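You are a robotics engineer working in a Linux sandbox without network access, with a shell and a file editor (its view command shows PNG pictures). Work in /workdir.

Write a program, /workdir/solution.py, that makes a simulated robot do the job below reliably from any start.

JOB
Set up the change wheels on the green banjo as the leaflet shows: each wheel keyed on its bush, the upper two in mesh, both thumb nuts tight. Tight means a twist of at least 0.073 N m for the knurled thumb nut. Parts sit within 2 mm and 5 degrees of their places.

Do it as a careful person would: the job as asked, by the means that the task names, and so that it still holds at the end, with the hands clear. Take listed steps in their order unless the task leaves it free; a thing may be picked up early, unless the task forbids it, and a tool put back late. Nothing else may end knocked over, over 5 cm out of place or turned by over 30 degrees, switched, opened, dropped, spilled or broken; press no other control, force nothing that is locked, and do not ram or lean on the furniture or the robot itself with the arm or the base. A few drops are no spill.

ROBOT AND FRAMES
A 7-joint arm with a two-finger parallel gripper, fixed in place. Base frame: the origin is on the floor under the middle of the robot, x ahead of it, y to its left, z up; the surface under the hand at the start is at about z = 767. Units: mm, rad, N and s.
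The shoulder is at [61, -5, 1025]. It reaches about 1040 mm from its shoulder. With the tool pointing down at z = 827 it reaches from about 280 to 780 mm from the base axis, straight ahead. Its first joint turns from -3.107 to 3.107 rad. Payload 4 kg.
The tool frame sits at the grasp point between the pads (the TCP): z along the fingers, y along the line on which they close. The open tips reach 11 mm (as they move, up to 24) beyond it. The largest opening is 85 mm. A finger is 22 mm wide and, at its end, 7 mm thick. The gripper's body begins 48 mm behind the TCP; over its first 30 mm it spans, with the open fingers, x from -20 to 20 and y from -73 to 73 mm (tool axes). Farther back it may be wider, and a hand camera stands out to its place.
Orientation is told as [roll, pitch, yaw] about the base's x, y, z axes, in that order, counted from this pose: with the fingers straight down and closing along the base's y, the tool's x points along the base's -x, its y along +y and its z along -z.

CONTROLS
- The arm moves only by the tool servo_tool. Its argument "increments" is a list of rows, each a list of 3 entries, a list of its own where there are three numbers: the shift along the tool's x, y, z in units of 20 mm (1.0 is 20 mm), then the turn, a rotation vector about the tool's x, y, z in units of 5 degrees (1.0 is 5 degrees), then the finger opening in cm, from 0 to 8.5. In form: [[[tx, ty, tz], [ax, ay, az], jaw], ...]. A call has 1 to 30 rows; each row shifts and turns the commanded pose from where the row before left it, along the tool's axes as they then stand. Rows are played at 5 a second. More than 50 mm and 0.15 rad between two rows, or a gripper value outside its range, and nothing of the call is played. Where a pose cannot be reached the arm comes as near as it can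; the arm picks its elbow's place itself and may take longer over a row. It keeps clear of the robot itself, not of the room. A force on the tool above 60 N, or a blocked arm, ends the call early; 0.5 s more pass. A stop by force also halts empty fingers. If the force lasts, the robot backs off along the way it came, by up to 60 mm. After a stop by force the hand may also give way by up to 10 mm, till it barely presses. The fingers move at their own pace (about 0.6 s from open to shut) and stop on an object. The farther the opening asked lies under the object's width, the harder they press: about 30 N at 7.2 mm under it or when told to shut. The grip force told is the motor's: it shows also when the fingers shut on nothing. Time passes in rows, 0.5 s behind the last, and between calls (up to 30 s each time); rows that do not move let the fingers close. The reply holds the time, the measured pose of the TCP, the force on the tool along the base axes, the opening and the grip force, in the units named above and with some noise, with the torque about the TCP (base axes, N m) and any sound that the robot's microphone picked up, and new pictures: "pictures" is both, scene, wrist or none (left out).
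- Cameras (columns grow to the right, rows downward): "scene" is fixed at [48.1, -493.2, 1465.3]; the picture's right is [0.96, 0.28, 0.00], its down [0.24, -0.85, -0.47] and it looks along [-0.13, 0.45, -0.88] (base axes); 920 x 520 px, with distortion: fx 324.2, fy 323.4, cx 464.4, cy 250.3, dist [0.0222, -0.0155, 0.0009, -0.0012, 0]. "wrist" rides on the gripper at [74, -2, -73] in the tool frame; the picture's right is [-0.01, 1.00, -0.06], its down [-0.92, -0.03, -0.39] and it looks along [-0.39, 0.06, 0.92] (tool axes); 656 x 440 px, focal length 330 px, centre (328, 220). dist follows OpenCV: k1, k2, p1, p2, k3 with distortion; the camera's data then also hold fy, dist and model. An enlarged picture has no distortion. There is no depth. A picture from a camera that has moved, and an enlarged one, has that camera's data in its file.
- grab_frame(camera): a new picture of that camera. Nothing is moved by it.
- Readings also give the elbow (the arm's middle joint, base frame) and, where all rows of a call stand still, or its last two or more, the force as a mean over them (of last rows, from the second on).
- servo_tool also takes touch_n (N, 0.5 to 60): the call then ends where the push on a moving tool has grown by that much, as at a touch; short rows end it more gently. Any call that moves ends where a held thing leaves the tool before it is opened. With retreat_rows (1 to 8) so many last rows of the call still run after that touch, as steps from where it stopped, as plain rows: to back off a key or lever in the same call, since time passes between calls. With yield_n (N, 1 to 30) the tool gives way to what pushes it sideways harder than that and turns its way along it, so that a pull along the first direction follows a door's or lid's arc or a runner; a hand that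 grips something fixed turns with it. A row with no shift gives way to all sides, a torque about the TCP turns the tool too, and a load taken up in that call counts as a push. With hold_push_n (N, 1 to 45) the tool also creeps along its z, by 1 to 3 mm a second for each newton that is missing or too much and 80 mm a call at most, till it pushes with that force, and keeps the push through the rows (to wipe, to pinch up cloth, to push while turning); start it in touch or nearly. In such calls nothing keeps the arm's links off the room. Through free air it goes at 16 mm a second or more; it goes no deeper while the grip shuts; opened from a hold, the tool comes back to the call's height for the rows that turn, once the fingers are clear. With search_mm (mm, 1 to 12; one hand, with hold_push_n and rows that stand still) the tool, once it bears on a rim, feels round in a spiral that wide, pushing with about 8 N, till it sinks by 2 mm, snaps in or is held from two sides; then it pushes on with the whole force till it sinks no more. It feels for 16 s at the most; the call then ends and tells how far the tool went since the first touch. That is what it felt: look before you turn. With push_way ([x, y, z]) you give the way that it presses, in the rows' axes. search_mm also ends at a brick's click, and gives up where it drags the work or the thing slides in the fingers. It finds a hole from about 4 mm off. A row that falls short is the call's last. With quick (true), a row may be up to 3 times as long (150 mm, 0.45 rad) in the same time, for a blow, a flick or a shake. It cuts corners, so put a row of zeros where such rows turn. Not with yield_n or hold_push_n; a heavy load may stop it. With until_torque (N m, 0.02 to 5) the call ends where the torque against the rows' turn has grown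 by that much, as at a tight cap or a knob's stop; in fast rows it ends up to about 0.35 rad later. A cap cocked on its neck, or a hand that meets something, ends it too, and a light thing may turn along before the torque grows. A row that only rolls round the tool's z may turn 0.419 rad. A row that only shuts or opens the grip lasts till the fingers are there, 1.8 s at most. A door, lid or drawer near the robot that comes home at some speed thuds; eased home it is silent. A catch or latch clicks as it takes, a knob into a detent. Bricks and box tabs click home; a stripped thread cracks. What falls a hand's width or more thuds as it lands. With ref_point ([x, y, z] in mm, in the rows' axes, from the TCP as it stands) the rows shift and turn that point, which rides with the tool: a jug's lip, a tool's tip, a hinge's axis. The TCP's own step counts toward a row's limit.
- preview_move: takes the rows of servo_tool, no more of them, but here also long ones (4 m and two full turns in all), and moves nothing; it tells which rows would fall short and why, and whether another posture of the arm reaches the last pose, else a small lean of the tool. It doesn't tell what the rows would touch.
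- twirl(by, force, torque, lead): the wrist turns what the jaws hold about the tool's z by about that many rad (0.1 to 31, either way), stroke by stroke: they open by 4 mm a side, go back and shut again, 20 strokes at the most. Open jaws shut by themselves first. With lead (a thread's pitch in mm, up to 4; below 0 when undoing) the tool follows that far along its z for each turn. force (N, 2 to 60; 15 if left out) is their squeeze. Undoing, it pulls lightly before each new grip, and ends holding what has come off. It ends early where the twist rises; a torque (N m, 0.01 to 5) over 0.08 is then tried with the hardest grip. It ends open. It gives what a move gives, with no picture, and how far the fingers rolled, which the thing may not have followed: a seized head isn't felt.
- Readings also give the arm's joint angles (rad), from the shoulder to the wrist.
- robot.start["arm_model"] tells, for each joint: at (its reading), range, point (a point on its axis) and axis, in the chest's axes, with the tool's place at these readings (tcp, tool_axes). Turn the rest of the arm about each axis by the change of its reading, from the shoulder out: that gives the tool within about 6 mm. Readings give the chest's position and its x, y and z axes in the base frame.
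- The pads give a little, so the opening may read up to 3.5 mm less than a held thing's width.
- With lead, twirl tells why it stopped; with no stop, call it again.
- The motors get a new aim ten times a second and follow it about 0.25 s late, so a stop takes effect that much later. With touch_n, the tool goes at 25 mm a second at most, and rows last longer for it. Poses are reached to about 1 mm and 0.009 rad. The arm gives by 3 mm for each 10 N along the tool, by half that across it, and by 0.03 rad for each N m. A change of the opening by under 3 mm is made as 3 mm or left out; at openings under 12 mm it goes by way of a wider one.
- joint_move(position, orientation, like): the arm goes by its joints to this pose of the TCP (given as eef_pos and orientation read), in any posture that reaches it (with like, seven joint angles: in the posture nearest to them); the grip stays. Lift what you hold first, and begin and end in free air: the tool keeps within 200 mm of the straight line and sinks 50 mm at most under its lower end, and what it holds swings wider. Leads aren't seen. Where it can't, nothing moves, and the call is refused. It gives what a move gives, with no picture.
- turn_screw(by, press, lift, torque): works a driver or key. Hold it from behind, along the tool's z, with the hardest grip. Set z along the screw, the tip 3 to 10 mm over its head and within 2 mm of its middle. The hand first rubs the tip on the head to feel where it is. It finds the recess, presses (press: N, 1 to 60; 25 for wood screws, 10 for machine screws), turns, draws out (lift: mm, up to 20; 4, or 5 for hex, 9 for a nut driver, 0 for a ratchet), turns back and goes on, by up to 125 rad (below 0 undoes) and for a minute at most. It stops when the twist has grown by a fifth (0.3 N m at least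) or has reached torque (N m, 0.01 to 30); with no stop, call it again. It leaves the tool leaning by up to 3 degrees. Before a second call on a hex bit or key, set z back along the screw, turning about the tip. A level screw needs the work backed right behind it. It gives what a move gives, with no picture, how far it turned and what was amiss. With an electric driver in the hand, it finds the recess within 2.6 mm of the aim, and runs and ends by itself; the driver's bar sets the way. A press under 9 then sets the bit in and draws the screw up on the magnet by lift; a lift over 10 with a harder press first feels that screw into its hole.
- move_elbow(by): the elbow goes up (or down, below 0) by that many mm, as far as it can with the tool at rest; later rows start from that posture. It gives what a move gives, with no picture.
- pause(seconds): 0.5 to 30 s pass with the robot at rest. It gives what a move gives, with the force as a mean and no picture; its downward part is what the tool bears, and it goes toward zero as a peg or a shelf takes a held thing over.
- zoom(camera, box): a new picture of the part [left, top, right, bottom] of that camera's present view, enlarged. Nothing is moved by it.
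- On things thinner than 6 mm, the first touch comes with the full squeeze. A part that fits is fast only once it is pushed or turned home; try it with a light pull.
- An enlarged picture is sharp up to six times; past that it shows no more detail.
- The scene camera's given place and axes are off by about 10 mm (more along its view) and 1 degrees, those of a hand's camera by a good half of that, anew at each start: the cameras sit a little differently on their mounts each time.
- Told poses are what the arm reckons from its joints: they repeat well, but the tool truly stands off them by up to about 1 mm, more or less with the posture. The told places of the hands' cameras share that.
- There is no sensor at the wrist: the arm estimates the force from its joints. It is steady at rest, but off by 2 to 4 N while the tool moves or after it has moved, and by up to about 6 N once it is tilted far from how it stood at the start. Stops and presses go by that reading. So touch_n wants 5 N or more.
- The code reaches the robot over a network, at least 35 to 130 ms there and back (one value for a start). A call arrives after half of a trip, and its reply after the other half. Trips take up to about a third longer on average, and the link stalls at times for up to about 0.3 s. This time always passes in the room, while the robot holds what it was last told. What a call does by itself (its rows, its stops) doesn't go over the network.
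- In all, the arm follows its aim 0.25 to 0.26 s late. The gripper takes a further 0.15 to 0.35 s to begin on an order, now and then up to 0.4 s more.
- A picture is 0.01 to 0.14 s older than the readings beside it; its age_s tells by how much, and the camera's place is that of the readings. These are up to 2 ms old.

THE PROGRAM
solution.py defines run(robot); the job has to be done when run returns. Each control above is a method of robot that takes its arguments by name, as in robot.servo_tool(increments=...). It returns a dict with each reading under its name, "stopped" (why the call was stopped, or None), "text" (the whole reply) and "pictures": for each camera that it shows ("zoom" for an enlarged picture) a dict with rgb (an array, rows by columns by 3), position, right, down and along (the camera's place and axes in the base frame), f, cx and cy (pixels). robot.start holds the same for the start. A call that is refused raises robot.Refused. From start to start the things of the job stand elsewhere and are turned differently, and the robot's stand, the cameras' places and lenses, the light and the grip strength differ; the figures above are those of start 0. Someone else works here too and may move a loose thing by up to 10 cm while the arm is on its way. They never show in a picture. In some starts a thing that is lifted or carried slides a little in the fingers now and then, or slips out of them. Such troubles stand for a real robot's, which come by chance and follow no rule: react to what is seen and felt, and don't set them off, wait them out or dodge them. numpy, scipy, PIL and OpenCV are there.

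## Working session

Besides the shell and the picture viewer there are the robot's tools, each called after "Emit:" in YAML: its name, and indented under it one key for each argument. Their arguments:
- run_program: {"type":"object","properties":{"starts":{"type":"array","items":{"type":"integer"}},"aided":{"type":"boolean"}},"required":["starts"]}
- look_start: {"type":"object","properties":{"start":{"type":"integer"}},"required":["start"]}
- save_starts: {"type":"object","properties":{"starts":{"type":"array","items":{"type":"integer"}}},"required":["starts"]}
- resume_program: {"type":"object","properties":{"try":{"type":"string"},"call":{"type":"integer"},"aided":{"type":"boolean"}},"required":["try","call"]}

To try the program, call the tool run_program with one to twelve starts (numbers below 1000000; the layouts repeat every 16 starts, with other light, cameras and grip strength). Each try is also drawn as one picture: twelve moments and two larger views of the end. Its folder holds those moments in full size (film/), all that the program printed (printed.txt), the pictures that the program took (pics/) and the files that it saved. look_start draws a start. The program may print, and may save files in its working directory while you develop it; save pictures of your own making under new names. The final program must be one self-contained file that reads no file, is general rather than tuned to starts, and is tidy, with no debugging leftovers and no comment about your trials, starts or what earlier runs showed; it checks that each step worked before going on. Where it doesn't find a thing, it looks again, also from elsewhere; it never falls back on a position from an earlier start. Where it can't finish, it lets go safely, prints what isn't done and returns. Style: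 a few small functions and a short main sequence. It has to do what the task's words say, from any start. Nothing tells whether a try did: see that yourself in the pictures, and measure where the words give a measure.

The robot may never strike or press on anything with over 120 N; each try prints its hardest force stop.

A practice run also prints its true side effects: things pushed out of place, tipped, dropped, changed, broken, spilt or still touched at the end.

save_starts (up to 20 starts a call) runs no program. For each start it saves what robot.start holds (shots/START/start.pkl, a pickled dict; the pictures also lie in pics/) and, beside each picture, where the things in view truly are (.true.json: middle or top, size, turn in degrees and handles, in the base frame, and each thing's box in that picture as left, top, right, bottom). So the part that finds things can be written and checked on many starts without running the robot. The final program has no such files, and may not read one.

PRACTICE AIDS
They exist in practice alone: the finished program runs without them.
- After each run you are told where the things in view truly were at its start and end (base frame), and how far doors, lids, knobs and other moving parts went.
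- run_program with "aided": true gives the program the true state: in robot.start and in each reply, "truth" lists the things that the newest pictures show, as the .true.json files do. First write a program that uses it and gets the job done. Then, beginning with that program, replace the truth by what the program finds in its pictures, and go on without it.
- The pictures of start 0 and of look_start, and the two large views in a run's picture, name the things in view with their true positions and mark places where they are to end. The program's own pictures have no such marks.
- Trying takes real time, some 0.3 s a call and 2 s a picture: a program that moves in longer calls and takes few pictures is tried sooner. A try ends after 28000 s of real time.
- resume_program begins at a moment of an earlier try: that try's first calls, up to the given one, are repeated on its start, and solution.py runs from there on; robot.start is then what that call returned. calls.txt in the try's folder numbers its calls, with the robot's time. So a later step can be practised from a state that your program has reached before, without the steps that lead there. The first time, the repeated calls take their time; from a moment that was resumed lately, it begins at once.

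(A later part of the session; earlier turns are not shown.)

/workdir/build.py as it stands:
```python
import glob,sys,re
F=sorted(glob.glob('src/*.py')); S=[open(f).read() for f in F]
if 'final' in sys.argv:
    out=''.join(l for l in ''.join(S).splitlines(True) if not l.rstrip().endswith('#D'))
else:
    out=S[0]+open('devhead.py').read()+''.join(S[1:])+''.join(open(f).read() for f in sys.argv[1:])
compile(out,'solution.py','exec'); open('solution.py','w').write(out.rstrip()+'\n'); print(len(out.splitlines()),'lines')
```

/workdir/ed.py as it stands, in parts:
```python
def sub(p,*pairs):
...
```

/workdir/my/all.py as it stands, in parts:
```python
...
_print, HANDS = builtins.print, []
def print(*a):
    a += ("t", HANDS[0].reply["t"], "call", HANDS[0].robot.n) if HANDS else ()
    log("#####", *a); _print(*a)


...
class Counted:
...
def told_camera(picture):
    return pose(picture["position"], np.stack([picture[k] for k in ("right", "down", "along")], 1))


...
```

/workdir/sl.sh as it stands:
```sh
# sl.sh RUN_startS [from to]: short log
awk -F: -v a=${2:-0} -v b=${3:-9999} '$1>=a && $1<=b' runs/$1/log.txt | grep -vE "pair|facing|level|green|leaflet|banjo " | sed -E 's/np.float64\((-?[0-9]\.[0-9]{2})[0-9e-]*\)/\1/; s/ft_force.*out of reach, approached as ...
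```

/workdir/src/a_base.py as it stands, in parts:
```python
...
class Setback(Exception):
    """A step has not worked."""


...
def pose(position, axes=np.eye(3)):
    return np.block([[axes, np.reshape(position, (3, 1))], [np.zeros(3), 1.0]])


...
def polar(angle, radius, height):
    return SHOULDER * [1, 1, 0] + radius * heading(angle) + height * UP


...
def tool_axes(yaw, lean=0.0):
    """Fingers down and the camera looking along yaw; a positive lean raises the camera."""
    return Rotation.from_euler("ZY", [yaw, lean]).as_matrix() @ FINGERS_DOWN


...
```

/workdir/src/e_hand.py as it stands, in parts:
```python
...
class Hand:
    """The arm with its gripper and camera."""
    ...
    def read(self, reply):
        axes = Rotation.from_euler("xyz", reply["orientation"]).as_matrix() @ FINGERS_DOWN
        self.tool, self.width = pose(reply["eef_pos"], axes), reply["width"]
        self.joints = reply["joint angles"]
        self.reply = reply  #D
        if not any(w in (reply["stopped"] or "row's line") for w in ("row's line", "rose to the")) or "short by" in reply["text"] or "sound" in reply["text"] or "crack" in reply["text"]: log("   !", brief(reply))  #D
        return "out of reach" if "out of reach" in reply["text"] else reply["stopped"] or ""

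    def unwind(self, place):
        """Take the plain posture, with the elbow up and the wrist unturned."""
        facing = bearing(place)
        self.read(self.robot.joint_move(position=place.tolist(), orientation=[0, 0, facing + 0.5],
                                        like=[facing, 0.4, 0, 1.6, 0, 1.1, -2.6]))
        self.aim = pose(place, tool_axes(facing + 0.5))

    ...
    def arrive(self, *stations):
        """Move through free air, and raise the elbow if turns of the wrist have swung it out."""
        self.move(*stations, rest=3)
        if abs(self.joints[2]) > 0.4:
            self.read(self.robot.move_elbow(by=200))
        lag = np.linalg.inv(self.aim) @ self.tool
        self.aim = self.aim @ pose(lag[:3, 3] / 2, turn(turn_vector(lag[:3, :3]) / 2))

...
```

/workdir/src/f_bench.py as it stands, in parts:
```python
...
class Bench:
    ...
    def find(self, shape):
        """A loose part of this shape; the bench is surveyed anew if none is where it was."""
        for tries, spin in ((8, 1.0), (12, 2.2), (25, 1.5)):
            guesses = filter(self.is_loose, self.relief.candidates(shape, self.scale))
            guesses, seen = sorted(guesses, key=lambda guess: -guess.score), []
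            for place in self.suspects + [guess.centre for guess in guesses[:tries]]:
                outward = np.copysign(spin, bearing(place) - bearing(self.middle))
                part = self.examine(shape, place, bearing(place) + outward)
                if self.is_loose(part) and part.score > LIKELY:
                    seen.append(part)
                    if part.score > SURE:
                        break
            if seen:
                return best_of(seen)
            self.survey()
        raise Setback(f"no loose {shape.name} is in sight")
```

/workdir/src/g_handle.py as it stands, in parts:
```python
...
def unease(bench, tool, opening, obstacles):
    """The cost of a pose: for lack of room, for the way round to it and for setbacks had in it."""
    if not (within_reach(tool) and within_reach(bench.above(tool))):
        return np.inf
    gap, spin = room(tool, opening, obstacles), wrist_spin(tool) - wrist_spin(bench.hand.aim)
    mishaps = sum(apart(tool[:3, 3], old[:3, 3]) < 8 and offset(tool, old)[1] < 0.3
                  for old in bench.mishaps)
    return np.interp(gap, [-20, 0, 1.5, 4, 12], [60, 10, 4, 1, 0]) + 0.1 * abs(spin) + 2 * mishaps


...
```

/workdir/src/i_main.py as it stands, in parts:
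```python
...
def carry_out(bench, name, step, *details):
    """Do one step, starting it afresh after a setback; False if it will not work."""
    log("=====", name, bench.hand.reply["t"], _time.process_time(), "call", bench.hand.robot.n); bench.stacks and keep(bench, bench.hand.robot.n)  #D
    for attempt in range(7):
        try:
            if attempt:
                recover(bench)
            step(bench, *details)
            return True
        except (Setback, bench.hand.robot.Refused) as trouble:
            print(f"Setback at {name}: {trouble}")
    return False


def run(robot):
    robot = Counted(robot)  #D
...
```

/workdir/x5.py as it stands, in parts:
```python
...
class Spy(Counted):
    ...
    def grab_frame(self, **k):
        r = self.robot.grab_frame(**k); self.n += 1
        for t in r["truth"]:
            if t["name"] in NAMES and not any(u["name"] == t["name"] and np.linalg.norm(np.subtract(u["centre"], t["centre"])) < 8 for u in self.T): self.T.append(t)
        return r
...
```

```bash
cd /workdir; bash sl.sh 038_start106 84 150 | cut -c1-120 | head -50; grep -n "Setback" runs/038_start106/log.txt | head -2
```

```text
85: grasp 30 spin 4.15 lean [0. 0.] at [-0. -0. 18.3] room 16.6 cost 0.34
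86: again 30 t [0.31 0.55 0.78] key 0.1 score 0.92
86: grasp 30 spin 4.36 lean [0. 0.] at [-0. -0. 18.3] room 23.5 cost 0.28
87: held [-0.01 0.1 18.4] [ 0.24 -0.12 0.84] tilt [0.25 0.16] key -0.07 score 0.83 w 49.6
88: again bush [-0.14 -0.25 1.43] key -0.65 score 0.67
89: held [-0.05 0.1 18.4] [-0.04 -0. 0.06] tilt [0.29 0.22] key -0.02 score 0.91 w 49.6
89: over [-0.51 0.46 -0.5 ] [ 0.33 -0.12 -0.09]
89: slide [-0.51 0.26 0.52] [-1.4, 1.6, 4.6]
90: again 30 t [-0.3 0.68 0.92] key -167.8 score 0.92
90: ===== 20 on stud B 337.0 42.8 call 222
92: number 35.1 1.99
92: examine 20 [ 714.3 -320.2 790.5] [ 0.11 0.44 -0.66] tilt 0.94 score 0.88
98: grasp 20 spin 3.24 lean [0.08 0.02] at [-0.16 -0.04 21.4] room 12.1 cost 1.73
99: again 20 t [ 0.37 -0.09 1.95] key -0.27 score 0.92
99: grasp 20 spin 3.23 lean [0.08 0.02] at [-0.16 -0.03 21.3] room 12.4 cost 1.26
100: held [ 0.37 0.02 22.7] [ 0.18 -0.04 0.95] tilt [4.8 0.67] key 0.18 score 0.85 w 34.0
101: again bush [0.19 0.54 2.05] key -0.15 score 0.74
101: ! stopped in row 2: the held thing left the tool
101: ##### Setback at 20 on stud B: stopped in row 2: the held thing left the tool; the commanded pose is now the measur
123: follow [0.28 0.57]
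124: again 20 t [ 2.32 -1.18 -0.78] key -95.6 score 0.16
126: number 0.9 1.77
126: examine 20 [ 441.8 -411.1 823.9] [-4.19 2.16 -2.81] tilt 110.3 score 0.25
128: number 21.3 13.9
128: examine 20 [ 485.2 -392.3 813.0] [-0.24 -0.18 -0.06] tilt 5.69 score 0.19
130: number 2.48 3.05
130: examine 20 [ 286.7 -667.1 796.5] [-2.88 -2.67 -2.05] tilt 163.2 score 0.16
132: number 6.5 5.3
132: examine 20 [ 457.7 -595.3 796.5] [-3.13 6.13 9.09] tilt 115.0 score 0.12
134: number 10.1 0.86
134: examine 20 [ 553.9 -644.1 814.5] [ 7.28 13.5 -1.5 ] tilt 81.8 score 0.19
136: number 0.84 0.86
136: examine 20 [ 371.4 -620.3 790.5] [ 12.0 -10.3 -0.2 ] tilt 179.0 score 0.41
138: number 3.45 8.58
138: examine 20 [ 562.7 -397.8 783.0] [-11.3 -2.81 -4.47] tilt 95.6 score 0.22
140: number 1.11 5.84
140: examine 20 [ 733.9 -165.3 778.5] [ 3.05 -7.2 16.9] tilt 70.0 score 0.16
142: number 3.5 1.61
142: examine 20 [ 246.4 -509.1 780.0] [-2.02 -4.76 2.08] tilt 79.1 score 0.32
55:101: ##### Setback at 20 tooth wheel on stud B: stopped in row 2: the held thing left the tool; the commanded pose is now the measured one t 381.3 call 248
157:286: ##### Setback at 20 tooth wheel on stud B: no loose 20 tooth wheel is in sight t 1051.7 call 645
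```

```bash
cd /workdir && bash sl.sh 038_start97 52 999 | grep -v "follow" | cut -c1-125
```

```text
53: examine bush [ 546.8 -104. 712.5] [ 0.23 -0.03 0.87] tilt 0.42 score 0.78
59: grasp bush spin 5.37 lean [-0.01 0. ] at [ 0. 0. 25.0] room 17.7 cost 0.06
60: again bush [-0.23 -0.17 0.25] key 0.14 score 0.8
60: grasp bush spin 5.37 lean [-0.01 0. ] at [ 0. -0. 25.0] room 18.0 cost 0.04
61: held [-0.15 0.21 26.5] [-0.37 0.64 0.43] tilt [0.03 0.2 ] key -0.03 score 0.78 w 14.8
61: ! stopped in row 8: the held thing left the tool
61: ##### Setback at bush on stud A: stopped in row 8: the held thing left the tool; the commanded pose is now the measured o
85: examine bush [550.4 -30.6 712.5] [-0.16 -0.47 0.9 ] tilt 0.48 score 0.73
91: grasp bush spin 4.71 lean [-0. 0.01] at [-0. 0. 25.0] room 17.1 cost 0.11
92: again bush [ 0.17 -0.08 -0.08] key -0.61 score 0.75
92: grasp bush spin 4.7 lean [-0. 0.01] at [-0. 0. 25.0] room 16.8 cost 0.11
93: held [ 0.32 0.22 25.4] [-0.39 0.34 0.02] tilt [-0. 0.08] key -0.0 score 0.79 w 14.8
94: again stud [ 0.08 -0.25 -0.51] key 0.0 score 0.94
95: held [ 0.29 0.23 25.5] [-0.02 0. 0.04] tilt [-0.03 0.15] key -0.01 score 0.83 w 14.8
95: over [0.25 0.22 0.07] [0.15 0.03 0.2 ]
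95: slide [0.35 0.12 0.28] [-0.3, 1.5, 1.4]
96: again bush [0.01 0.12 2.08] key 0.65 score 0.75
96: ===== bush on stud B 343.8 41.7 call 228
98: examine bush [ 633.9 -115.3 702.1 ] [-6.66 -8.23 -2.09] tilt 121.7 score 0.3
100: examine bush [570.2 72.1 702.1 ] [-0.1 1.51 -2.44] tilt 99.3 score 0.63
106: grasp bush spin 5.03 lean [0. 0.] at [-8.77 0. 16.9] room 21.9 cost 8.02
107: again bush [-0.12 0.42 1.2 ] key 1.17 score 0.6
107: grasp bush spin 5.03 lean [0. 0.] at [-8.77 -0. 16.9] room 21.5 cost 8.0
108: held [-9.8 0.16 18.9] [-1.41 0.59 2.29] tilt [56.6 0.31] key 0.21 score 0.62 w 14.8
108: set down [461.3 19.3 701.8] 5.04 0.15 47.1 4.59 7
110: examine bush [461.3 19.3 701.8] [-0.71 1.33 -2.69] tilt 98.6 score 0.64
116: grasp bush spin 5.01 lean [-0.59 0. ] at [-3.79 0. 25.9] room 22.2 cost 4.59
117: again bush [-0.07 0.3 0.38] key -100.9 score 0.75
117: grasp bush spin 5.01 lean [-0.59 0. ] at [-3.82 -0. 25.8] room 22.2 cost 4.59
117: ! stopped in row 4: the held thing left the tool
117: ##### Setback at bush on stud B: stopped in row 4: the held thing left the tool; the commanded pose is now the measured 
141: examine bush [ 633.3 -116.1 702.1 ] [-6.13 -7.28 -1.67] tilt 121.8 score 0.3
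143: examine bush [523.3 -93.6 702.1 ] [-1.42 2.29 -2.8 ] tilt 99.2 score 0.61
149: grasp bush spin 5.09 lean [-0.59 0. ] at [-1.67 0. 28.8] room -0.9 cost 18.6
150: again bush [0.14 0.16 0.12] key 157.1 score 0.71
150: grasp bush spin 5.09 lean [-0.59 0. ] at [-1.72 -0. 28.7] room -0.9 cost 18.5
150: ##### Setback at bush on stud B: the fingers met something on their way down t 562.6 call 357
174: examine bush [ 633.4 -114.1 702.1 ] [ -5.18 -11.3 -5.84] tilt 122.7 score 0.29
176: examine bush [523.4 -92.9 702.1 ] [-1.68 1.52 -2.51] tilt 99.5 score 0.61
182: grasp bush spin 5.09 lean [-0.59 0. ] at [-1.66 0. 28.8 ] room -0.95 cost 20.7
183: again bush [ 0.05 0.22 -0.02] key 156.3 score 0.7
183: grasp bush spin 5.09 lean [-0.59 0. ] at [-3.78 0. 25.9] room -1.7 cost 20.8
183: ##### Setback at bush on stud B: the fingers met something on their way down t 678.6 call 430
207: examine bush [ 634.0 -114.8 702.1 ] [-4.82 7.01 7.6 ] tilt 150.2 score 0.29
209: examine bush [522.8 -93.6 702.1 ] [-0.89 2.18 -3.12] tilt 99.4 score 0.57
215: grasp bush spin 5.09 lean [-0.59 0. ] at [-3.72 -0. 25.9] room -1.85 cost 23.2
216: again bush [0.29 0.1 0.61] key 156.7 score 0.7
216: grasp bush spin 5.09 lean [-0.59 0. ] at [-1.71 0. 28.7] room -1.05 cost 22.9
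216: ##### Setback at bush on stud B: the fingers met something on their way down t 793.4 call 503
240: examine bush [ 633.5 -115.4 702.1 ] [-4.45 7.44 7.44] tilt 150.1 score 0.29
242: examine bush [523.5 -92.9 702.1 ] [-1.79 1.51 -2.68] tilt 99.2 score 0.61
248: grasp bush spin 3.55 lean [-0.59 0. ] at [ 8.04 0. 21.7] room 3.69 cost 24.1
249: again bush [-2.31 -0.28 -1.51] key -16.2 score 0.57
249: grasp bush spin 3.54 lean [-0.59 0. ] at [ 5.41 -0. 23.6] room 2.22 cost 24.8
250: held [ 4.78 0.05 22.9 ] [-1.53 0.05 -1.08] tilt [ 2.88 -56.9] key -1.37 score 0.7 w 23.0
250: set down [661.3 79.3 701.7] 4.13 0.98 9.37 8.5 8
252: examine bush [661.3 79.3 701.7] [-2.4 10.2 8.84] tilt 116.5 score 0.13
252: ##### Setback at bush on stud B: the bush could not be gripped squarely t 948.2 call 589
276: examine bush [ 633.1 -115.0 702.1 ] [-5.64 8.05 7.36] tilt 156.8 score 0.31
278: examine bush [665.6 94.9 702.1 ] [ 0.25 3.24 -2.52] tilt 99.3 score 0.6
284: grasp bush spin 5.79 lean [0. 0.] at [-8.77 -0. 16.9] room 32.0 cost 8.05
285: again bush [ 0.94 -0.46 -2.39] key 164.1 score 0.65
285: grasp bush spin 5.8 lean [0. 0.] at [-8.78 0. 16.9 ] room 32.4 cost 8.0
286: held [-8.37 0.15 16. ] [ 0.29 0.5 -1.47] tilt [56.5 0.03] key -0.02 score 0.7 w 15.2
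286: set down [381.3 249.3 701.8] 5.05 0.16 43.0 4.74 7
286: ! stopped in row 13: the held thing left the tool
286: ##### Setback at bush on stud B: stopped in row 13: the held thing left the tool; the commanded pose is now the measured
310: examine bush [ 633.6 -116.3 702.1 ] [-6.07 -8.05 -3.76] tilt 121.4 score 0.27
312: examine bush [433.6 222.4 702.1 ] [ 2.85 -2.75 -1.75] tilt 99.9 score 0.59
318: grasp bush spin 2.06 lean [0.27 0. ] at [-10.2 0. 20.4] room -0.15 cost 20.4
319: again bush [-0.68 0.75 -3.37] key 1.24 score 0.59
319: grasp bush spin 3.61 lean [-0.59 0. ] at [ 3.37 -0. 20.8] room 6.92 cost 20.8
320: again bush [ 1.18 -0.26 3.24] key -161.6 score 0.66
320: grasp bush spin 5.17 lean [-0.27 0. ] at [10.1 -0. 20.2] room -0.25 cost 20.8
321: again bush [-0.94 0.42 0.33] key 157.6 score 0.68
321: grasp bush spin 5.18 lean [-0.59 0. ] at [ 9.71 0. 20.2 ] room 0.35 cost 19.7
322: again bush [-0.19 -0.13 0.01] key 1.21 score 0.68
323: held [10.9 0.39 21.0] [ 1.26 0.99 -0.05] tilt [-41.2 -1.71] key 3.42 score 0.73 w 14.8
323: set down [371.3 159.3 700.5 ] 1.87 -0.63 16.9 4.95 6
323: ! stopped in row 30: the held thing left the tool
323: ##### Setback at bush on stud B: stopped in row 30: the held thing left the tool; the commanded pose is now the measured
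323: ##### Not done: bush on stud B; 30 on stud A; 20 tooth wheel on stud B; 24 tooth wheel on stud A; 36 tooth wheel on stud
```

```bash
cd /workdir && cat vc.py; python vc.py 0.5 038s106:101,111-115,124-126; grep -h " held " runs/03[04578]_*/log.txt | grep -v "left the" | python -c "
import sys,re,numpy as np
V=[[float(x) for x in re.findall(r'\[(.*?)\]',l)[1].split()] for l in sys.stdin]
V=np.array(V); print(len(V)); print(V[np.linalg.norm(V,axis=1)>2.5].round(1).tolist())"; grep -h "Setback.*left the tool" runs/03[04578]_*/log.txt | grep -oE "at [a-z0-9]+ |row [0-9]+" | paste - - | sort | uniq -c | awk '{printf "%s×%s:r%s  ", $1,$3,$5}'
```

```text
import sys,glob,os,cv2,numpy as np
# vc.py scale run:call,call ...   (calls may be ranges a-b)
sc=float(sys.argv[1]); ims=[]
for a in sys.argv[2:]:
    run,cs=a.split(':'); R=glob.glob(f'runs/{run.replace("s","_start")}')[0]
    F={int(os.path.basename(f).split('_')[0]):f for f in glob.glob(R+'/pics/*.png') if 'scene' not in f}
    F=dict(enumerate(F[k] for k in sorted(F) if k))
    for c in cs.split(','):
        lo,hi=map(int,(c.split('-')*2)[:2]) if '-' in c else (int(c),int(c))
        for k in sorted(F):
            if lo<=k<=hi:
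                im=cv2.resize(cv2.imread(F[k]),(int(656*sc),int(440*sc)),interpolation=cv2.INTER_AREA)
                cv2.putText(im,f'{run}:{k}',(3,14),0,.5,(0,255,255),1); ims.append(im)
n=min(len(ims),max(1,int(2.05/sc)))
while len(ims)%n: ims.append(ims[0]*0)
cv2.imwrite('my/a.png',np.vstack([np.hstack(ims[i:i+n]) for i in range(0,len(ims),n)]))
1×20:r11  2×20:r2  1×20:r20  1×20:r21  1×20:r4  1×24:r15  1×24:r5  1×30:r26  1×30:r3  3×30:r4  1×36:r10  1×36:r11  2×36:r12  1×36:r13  1×36:r15  2×36:r4  1×bush:r13  1×bush:r30  4×bush:r4  1×bush:r5  1×bush:r8  3×thumb:r4  1×thumb:r9  Traceback (most recent call last):
  File "<string>", line 3, in <module>
    V=[[float(x) for x in re.findall(r'\[(.*?)\]',l)[1].split()] for l in sys.stdin]
        ~~~~~^^^
ValueError: could not convert string to float: '-0.93,'
```

View /workdir/my/a.png

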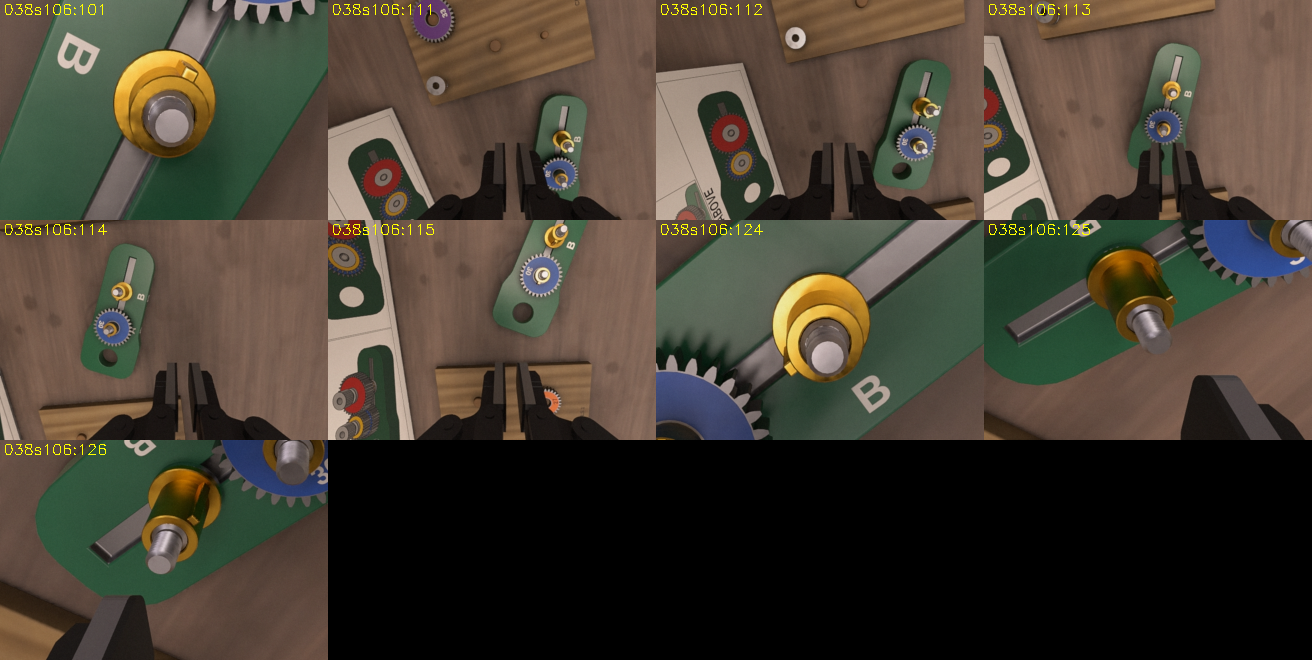

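```bash
cd /workdir && ls runs/038_start106/film; python - <<'E'
import cv2,glob,numpy as np
F=sorted(glob.glob('runs/038_start106/film/*.png'))
a,b=cv2.imread(F[0]),cv2.imread(F[-1]); print(a.shape)
cv2.imwrite('my/b.png',np.vstack([a,b]))
E
python vc.py 0.33 038s106:102-123; grep -h ": *held " runs/03[04578]_*/log.txt | python -c "
import sys,re,numpy as np
V=[[float(x) for x in re.findall(r'\[(.*?)\]',l)[1].split()] for l in sys.stdin]
V=np.array(V); print(len(V)); print(V[np.linalg.norm(V,axis=1)>2.5].round(1).tolist())"
```

```text
00_0s.png
01_80s.png
02_182s.png
03_369s.png
04_732s.png
05_1020s.png
06_1550s.png
07_2132s.png
08_2770s.png
09_3242s.png
10_3784s.png
11_4290s.png
(400, 640, 3)
456
[[-0.4, 0.4, 5.0], [0.0, -0.0, 2.8], [-0.8, -0.2, 2.6], [0.1, 0.0, 3.5], [0.1, 0.0, 2.6], [0.9, -0.5, 3.4], [-0.1, 0.0, -4.1], [0.1, -0.0, 3.5], [-1.4, 0.6, 2.3], [1.8, 0.0, -1.8]]
```

View /workdir/my/b.png

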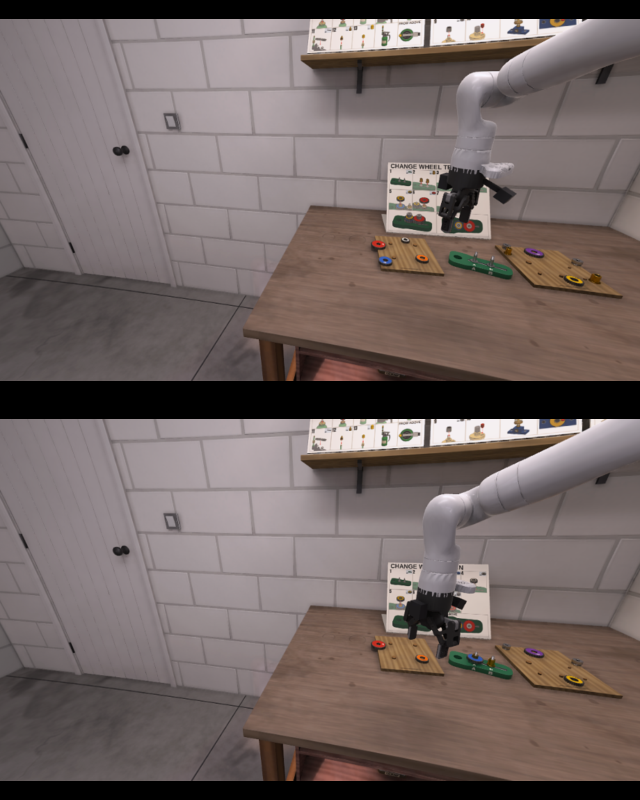

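View /workdir/my/a.png

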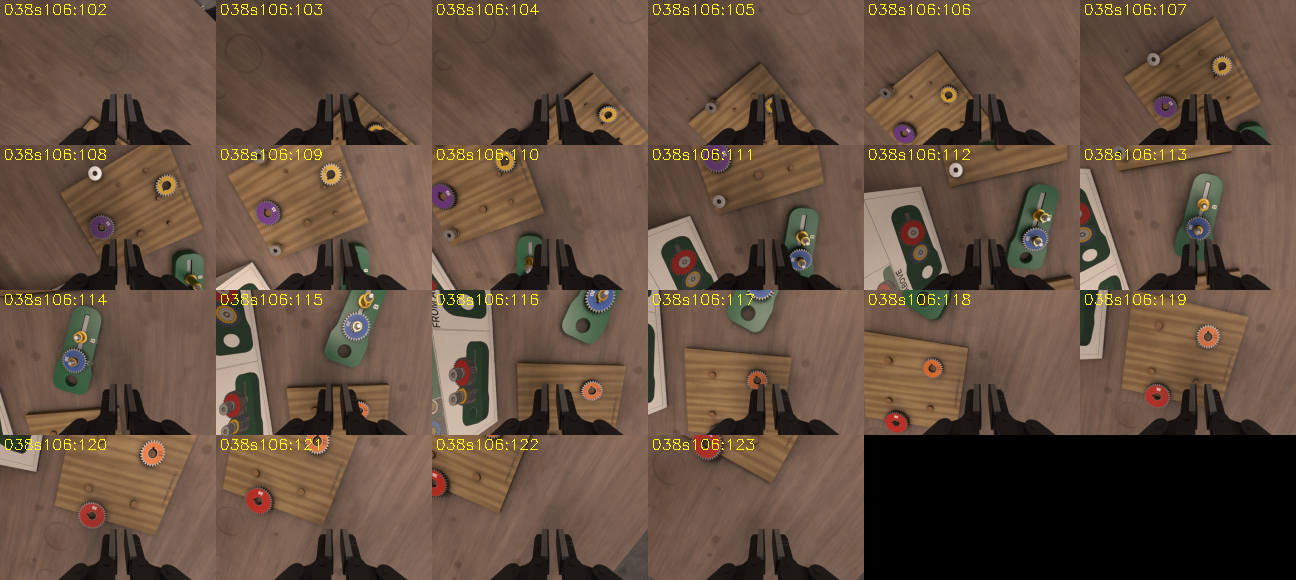

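```bash
cd /workdir && python - <<'E'
import cv2,glob,numpy as np
F=sorted(glob.glob('runs/038_start106/film/*.png'))
I=[cv2.resize(cv2.imread(f)[170:380,230:],None,fx=1.7,fy=1.7,interpolation=cv2.INTER_CUBIC) for f in (F[3],F[4],F[5],F[7])]
cv2.imwrite('my/b.png',np.vstack([np.hstack(I[:2]),np.hstack(I[2:])]))
E
sed -n 246,252p runs/038_start106/calls.txt; grep -c . runs/038_start106/log.txt; grep -h "examine" runs/038_start106/log.txt | tail -n +5 | sort -k1,1 | awk '{print $NF, $0}' | sort -rn | head -4 | cut -c1-150; grep -h "sound" runs/03*/log.txt | cut -c1-200 | head -5; grep -l "twenty tooth" runs/038_start106/pics/*.true.json 2>/dev/null | tail -3; ls runs/038_start106/pics | tail -3
```

```text
246 380.0 s servo_tool
247 380.1 s zoom
248 381.3 s servo_tool
249 382.6 s servo_tool
250 383.4 s servo_tool
251 385.1 s servo_tool
252 398.1 s joint_move
668
0.43 916: examine 20 tooth wheel [ 371.58 -620.4   790.57] [ 12.43 -10.35   0.38] tilt 179.53 score 0.43
0.43 546: examine 20 tooth wheel [ 372.58 -620.26  790.57] [ 11.42 -10.46   0.59] tilt 179.72 score 0.43
0.43 176: examine 20 tooth wheel [ 371.98 -620.06  790.57] [ 11.83 -10.83   0.15] tilt 179.43 score 0.43
0.43 1101: examine 20 tooth wheel [ 372.53 -620.16  790.57] [ 11.33 -10.47   0.1 ] tilt 179.4 score 0.43
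996_zoom.png
998_zoom.json
998_zoom.png
```

View /workdir/my/b.png

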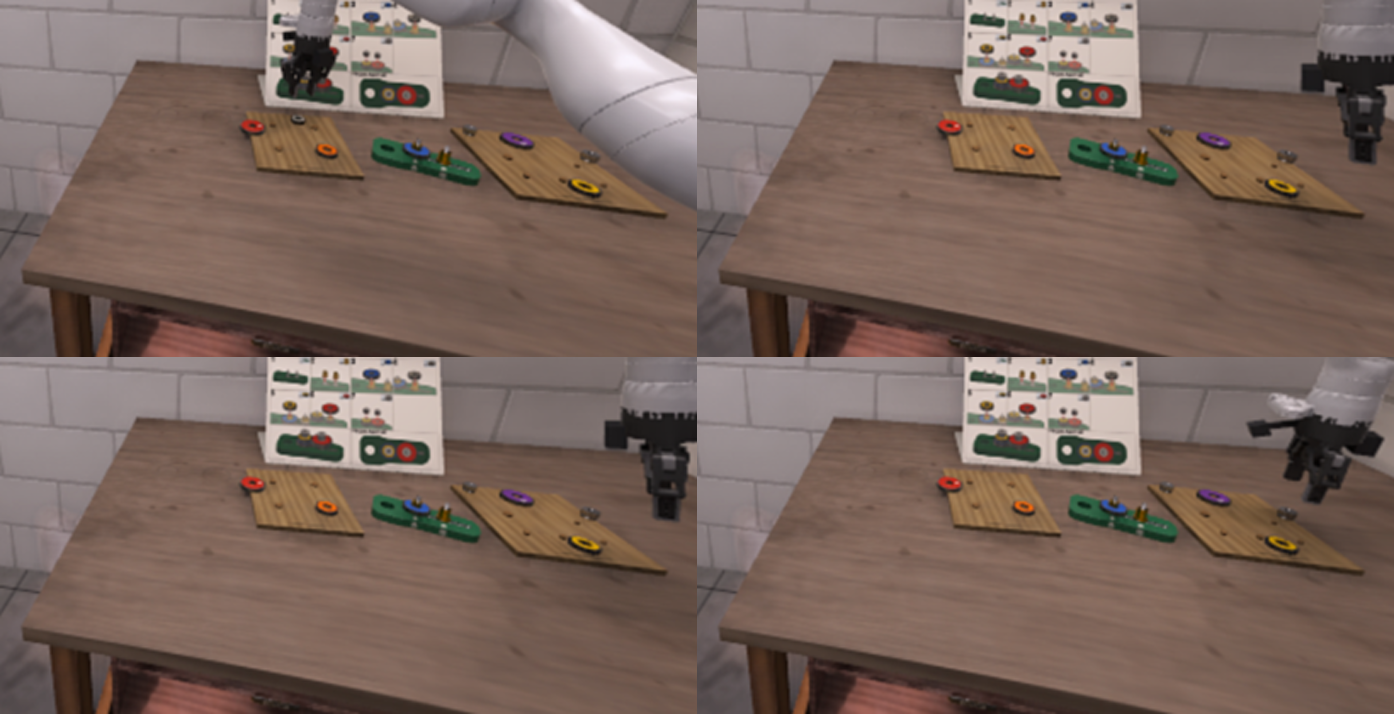

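```bash
cd /workdir && cat > x10.py <<'E'


def run(robot):
    robot = Counted(robot)
    r = robot.grab_frame(camera="wrist")
    class R: pass
    st = dict(robot.pause(seconds=1)); st["pictures"] = r["pictures"]
    hand = Hand.__new__(Hand); hand.robot, hand.jaw, hand.held = robot, 85.0, None
    hand.read(st); hand.aim = hand.tool; hand.lens = r["pictures"]["wrist"]
    hand.mount = hand.told_mount = np.linalg.inv(hand.tool) @ told_camera(hand.lens)
    hand.unwind(polar(-0.77, 430, 1050)); seen = set()
    for f in (-0.77, -0.1, -1.4, -1.9):
        for spin, lean in ((0.7, 0), (2.2, 0), (3.14, 0), (4.1, 0), (5.6, 0)):
            with suppress(Setback):
                hand.arrive(pose(polar(f, 400, 1080), tool_axes(f + spin, lean)))
            for t in robot.grab_frame(camera="wrist")["truth"]:
                if t["name"].startswith("twenty tooth"): seen.add((str(t["centre"]), t["tilt"]))
    _print(seen)
E
python build.py x10.py
```

```text
1604 lines
```

Emit:
resume_program:
  try: "038_start106"
  call: 252
  aided: true

```text
start 106: the program ran to its end; ended at 485 s after 52 calls; force stops 0; side effects: none; picture: runs/039_start106/film.png
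truly, at the start (base frame, mm): gear banjo middle [472.0, -398.0, 802.0], turned -157.0 degrees; keyed bush middle [438.0, -557.0, 797.0], turned 62.0 degrees; keyed bush middle [235.0, -590.0, 797.0], turned -16.0 degrees; thirty tooth wheel middle [672.0, -137.0, 790.0], turned -147.0 degrees; twenty-four tooth wheel middle [269.0, -535.0, 790.0], turned -13.0 degrees; twenty tooth wheel middle [715.0, -320.0, 790.0], turned -48.0 degrees; thirty-six tooth wheel middle [758.0, -202.0, 790.0], turned -45.0 degrees; knurled thumb nut middle [284.0, -670.0, 794.0], turned 62.0 degrees; knurled thumb nut middle [455.0, -592.0, 794.0], turned 110.0 degrees; twenty-seven tooth wheel middle [602.0, -257.0, 790.0], turned -120.0 degrees; change wheel board middle [670.0, -253.0, 782.0], turned -134.0 degrees
truly, at the end (base frame, mm): gear banjo middle [472.0, -398.0, 802.0], turned -157.0 degrees; keyed bush middle [486.0, -392.0, 807.0], turned 22.0 degrees; keyed bush middle [442.0, -411.0, 807.0], turned 23.0 degrees; thirty tooth wheel middle [485.0, -392.0, 803.0], turned 23.0 degrees; twenty-four tooth wheel middle [269.0, -535.0, 790.0], turned -13.0 degrees; twenty tooth wheel middle [-85.0, -195.0, 51.0], turned -35.0 degrees; thirty-six tooth wheel middle [758.0, -202.0, 790.0], turned -45.0 degrees; knurled thumb nut middle [284.0, -670.0, 794.0], turned 62.0 degrees; knurled thumb nut middle [455.0, -592.0, 794.0], turned 110.0 degrees
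{('[-85.0, -195.0, 51.0]', 0)}
```

```bash
cd /workdir && cat > e1.py <<'E'
from ed import sub
sub('src/a_base.py',
('''    """A step has not worked."""
''','''    """A step has not worked, and may be tried again."""


class Missing(Exception):
    """A part has not turned up in a full search of the bench."""
'''))
sub('src/f_bench.py',
("((8, 1.0), (12, 2.2), (25, 1.5))","((8, 1.0), (12, 2.2), (25, 1.5), (25, 2.7))"),
('raise Setback(f"no loose','raise Missing(f"no loose'))
sub('src/g_handle.py',("+ 2 * mishaps","+ 5 * mishaps"))
sub('src/i_main.py',
("for attempt in range(7):","for attempt in range(18):"),
('''            print(f"Setback at {name}: {trouble}")
''','''            print(f"Setback at {name}: {trouble}")
        except Missing as trouble:
            print(f"Giving up at {name}: {trouble}")
            break
'''))
E
python e1.py; python build.py final; awk 'length>100{print FILENAME": "FNR": "$0}' solution.py; grep -nE "\blog\(|#D|open\(|imwrite|spy|SHOTS" solution.py | grep -v "np.log"; python -c "import solution"; tail -75 solution.py; cp solution.py final_v1.py
```

```text
1499 lines
        if wrap(before - banjo_heading(bench)) > 0.08:
            return nip_up(bench, stack, 0.24)
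    raise Setback("the thumb nut would not go tight")


# ---------------------------------------------------------------- the job

STEPS = (("finding the banjo", Bench.explore),
         ("bush on stud A", fit, A, BUSH, 0),
         ("bush on stud B", fit, B, BUSH, 0),
         ("30 tooth wheel on stud A", fit, A, WHEELS[30], 2.5),
         ("20 tooth wheel on stud B", fit, B, WHEELS[20], 2.5),
         ("24 tooth wheel on stud A", fit, A, WHEELS[24], 12.5),
         ("36 tooth wheel on stud B, in mesh", fit, B, WHEELS[36], 12.5),
         ("thumb nut on stud A", fit, A, NUT, 32),
         ("thumb nut A down", run_down, A),
         ("thumb nut A tight", tighten, A),
         ("thumb nut on stud B", fit, B, NUT, 32),
         ("thumb nut B down", run_down, B),
         ("thumb nut B tight", tighten, B))


def withdraw(bench):
    """Take the hand straight up, and then high and toward the base."""
    hand = bench.hand
    hand.move(shifted(bench.above(hand.aim), 20 * UP), rest=0)
    high = polar(bearing(hand.aim[:3, 3]), 430, bench.table + 220)
    hand.move(pose(high, tool_axes(tool_yaw(hand.aim))))


def stand_back(bench):
    """Lay down what is still in the fingers and take the open hand clear of the work."""
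    hand = bench.hand
    if hand.held and hand.width > 10:
        set_down(bench)
    elif hand.jaw == 0:
        let_go(hand)
    withdraw(bench)


def recover(bench):
    """Get back into the plain posture with empty fingers, and see how things lie now."""
    bench.mishaps.append(bench.hand.aim)
    with suppress(Setback):
        stand_back(bench)
    bench.hand.unwind(polar(bearing(bench.hand.aim[:3, 3]), 430, bench.table + 220))
    if bench.hand.held:
        stand_back(bench)
    if bench.relief:
        bench.survey()


def carry_out(bench, name, step, *details):
    """Do one step, starting it afresh after a setback; False if it will not work."""
    for attempt in range(18):
        try:
            if attempt:
                recover(bench)
            step(bench, *details)
            return True
        except (Setback, bench.hand.robot.Refused) as trouble:
            print(f"Setback at {name}: {trouble}")
        except Missing as trouble:
            print(f"Giving up at {name}: {trouble}")
            break
    return False


def run(robot):
    bench, left = Bench(Hand(robot)), list(STEPS)
    while left and carry_out(bench, *left[0]):
        left.pop(0)
    with suppress(Setback, robot.Refused):
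        stand_back(bench)
    print("Not done: " + "; ".join(step[0] for step in left) if left else "The wheels are set up.")
```

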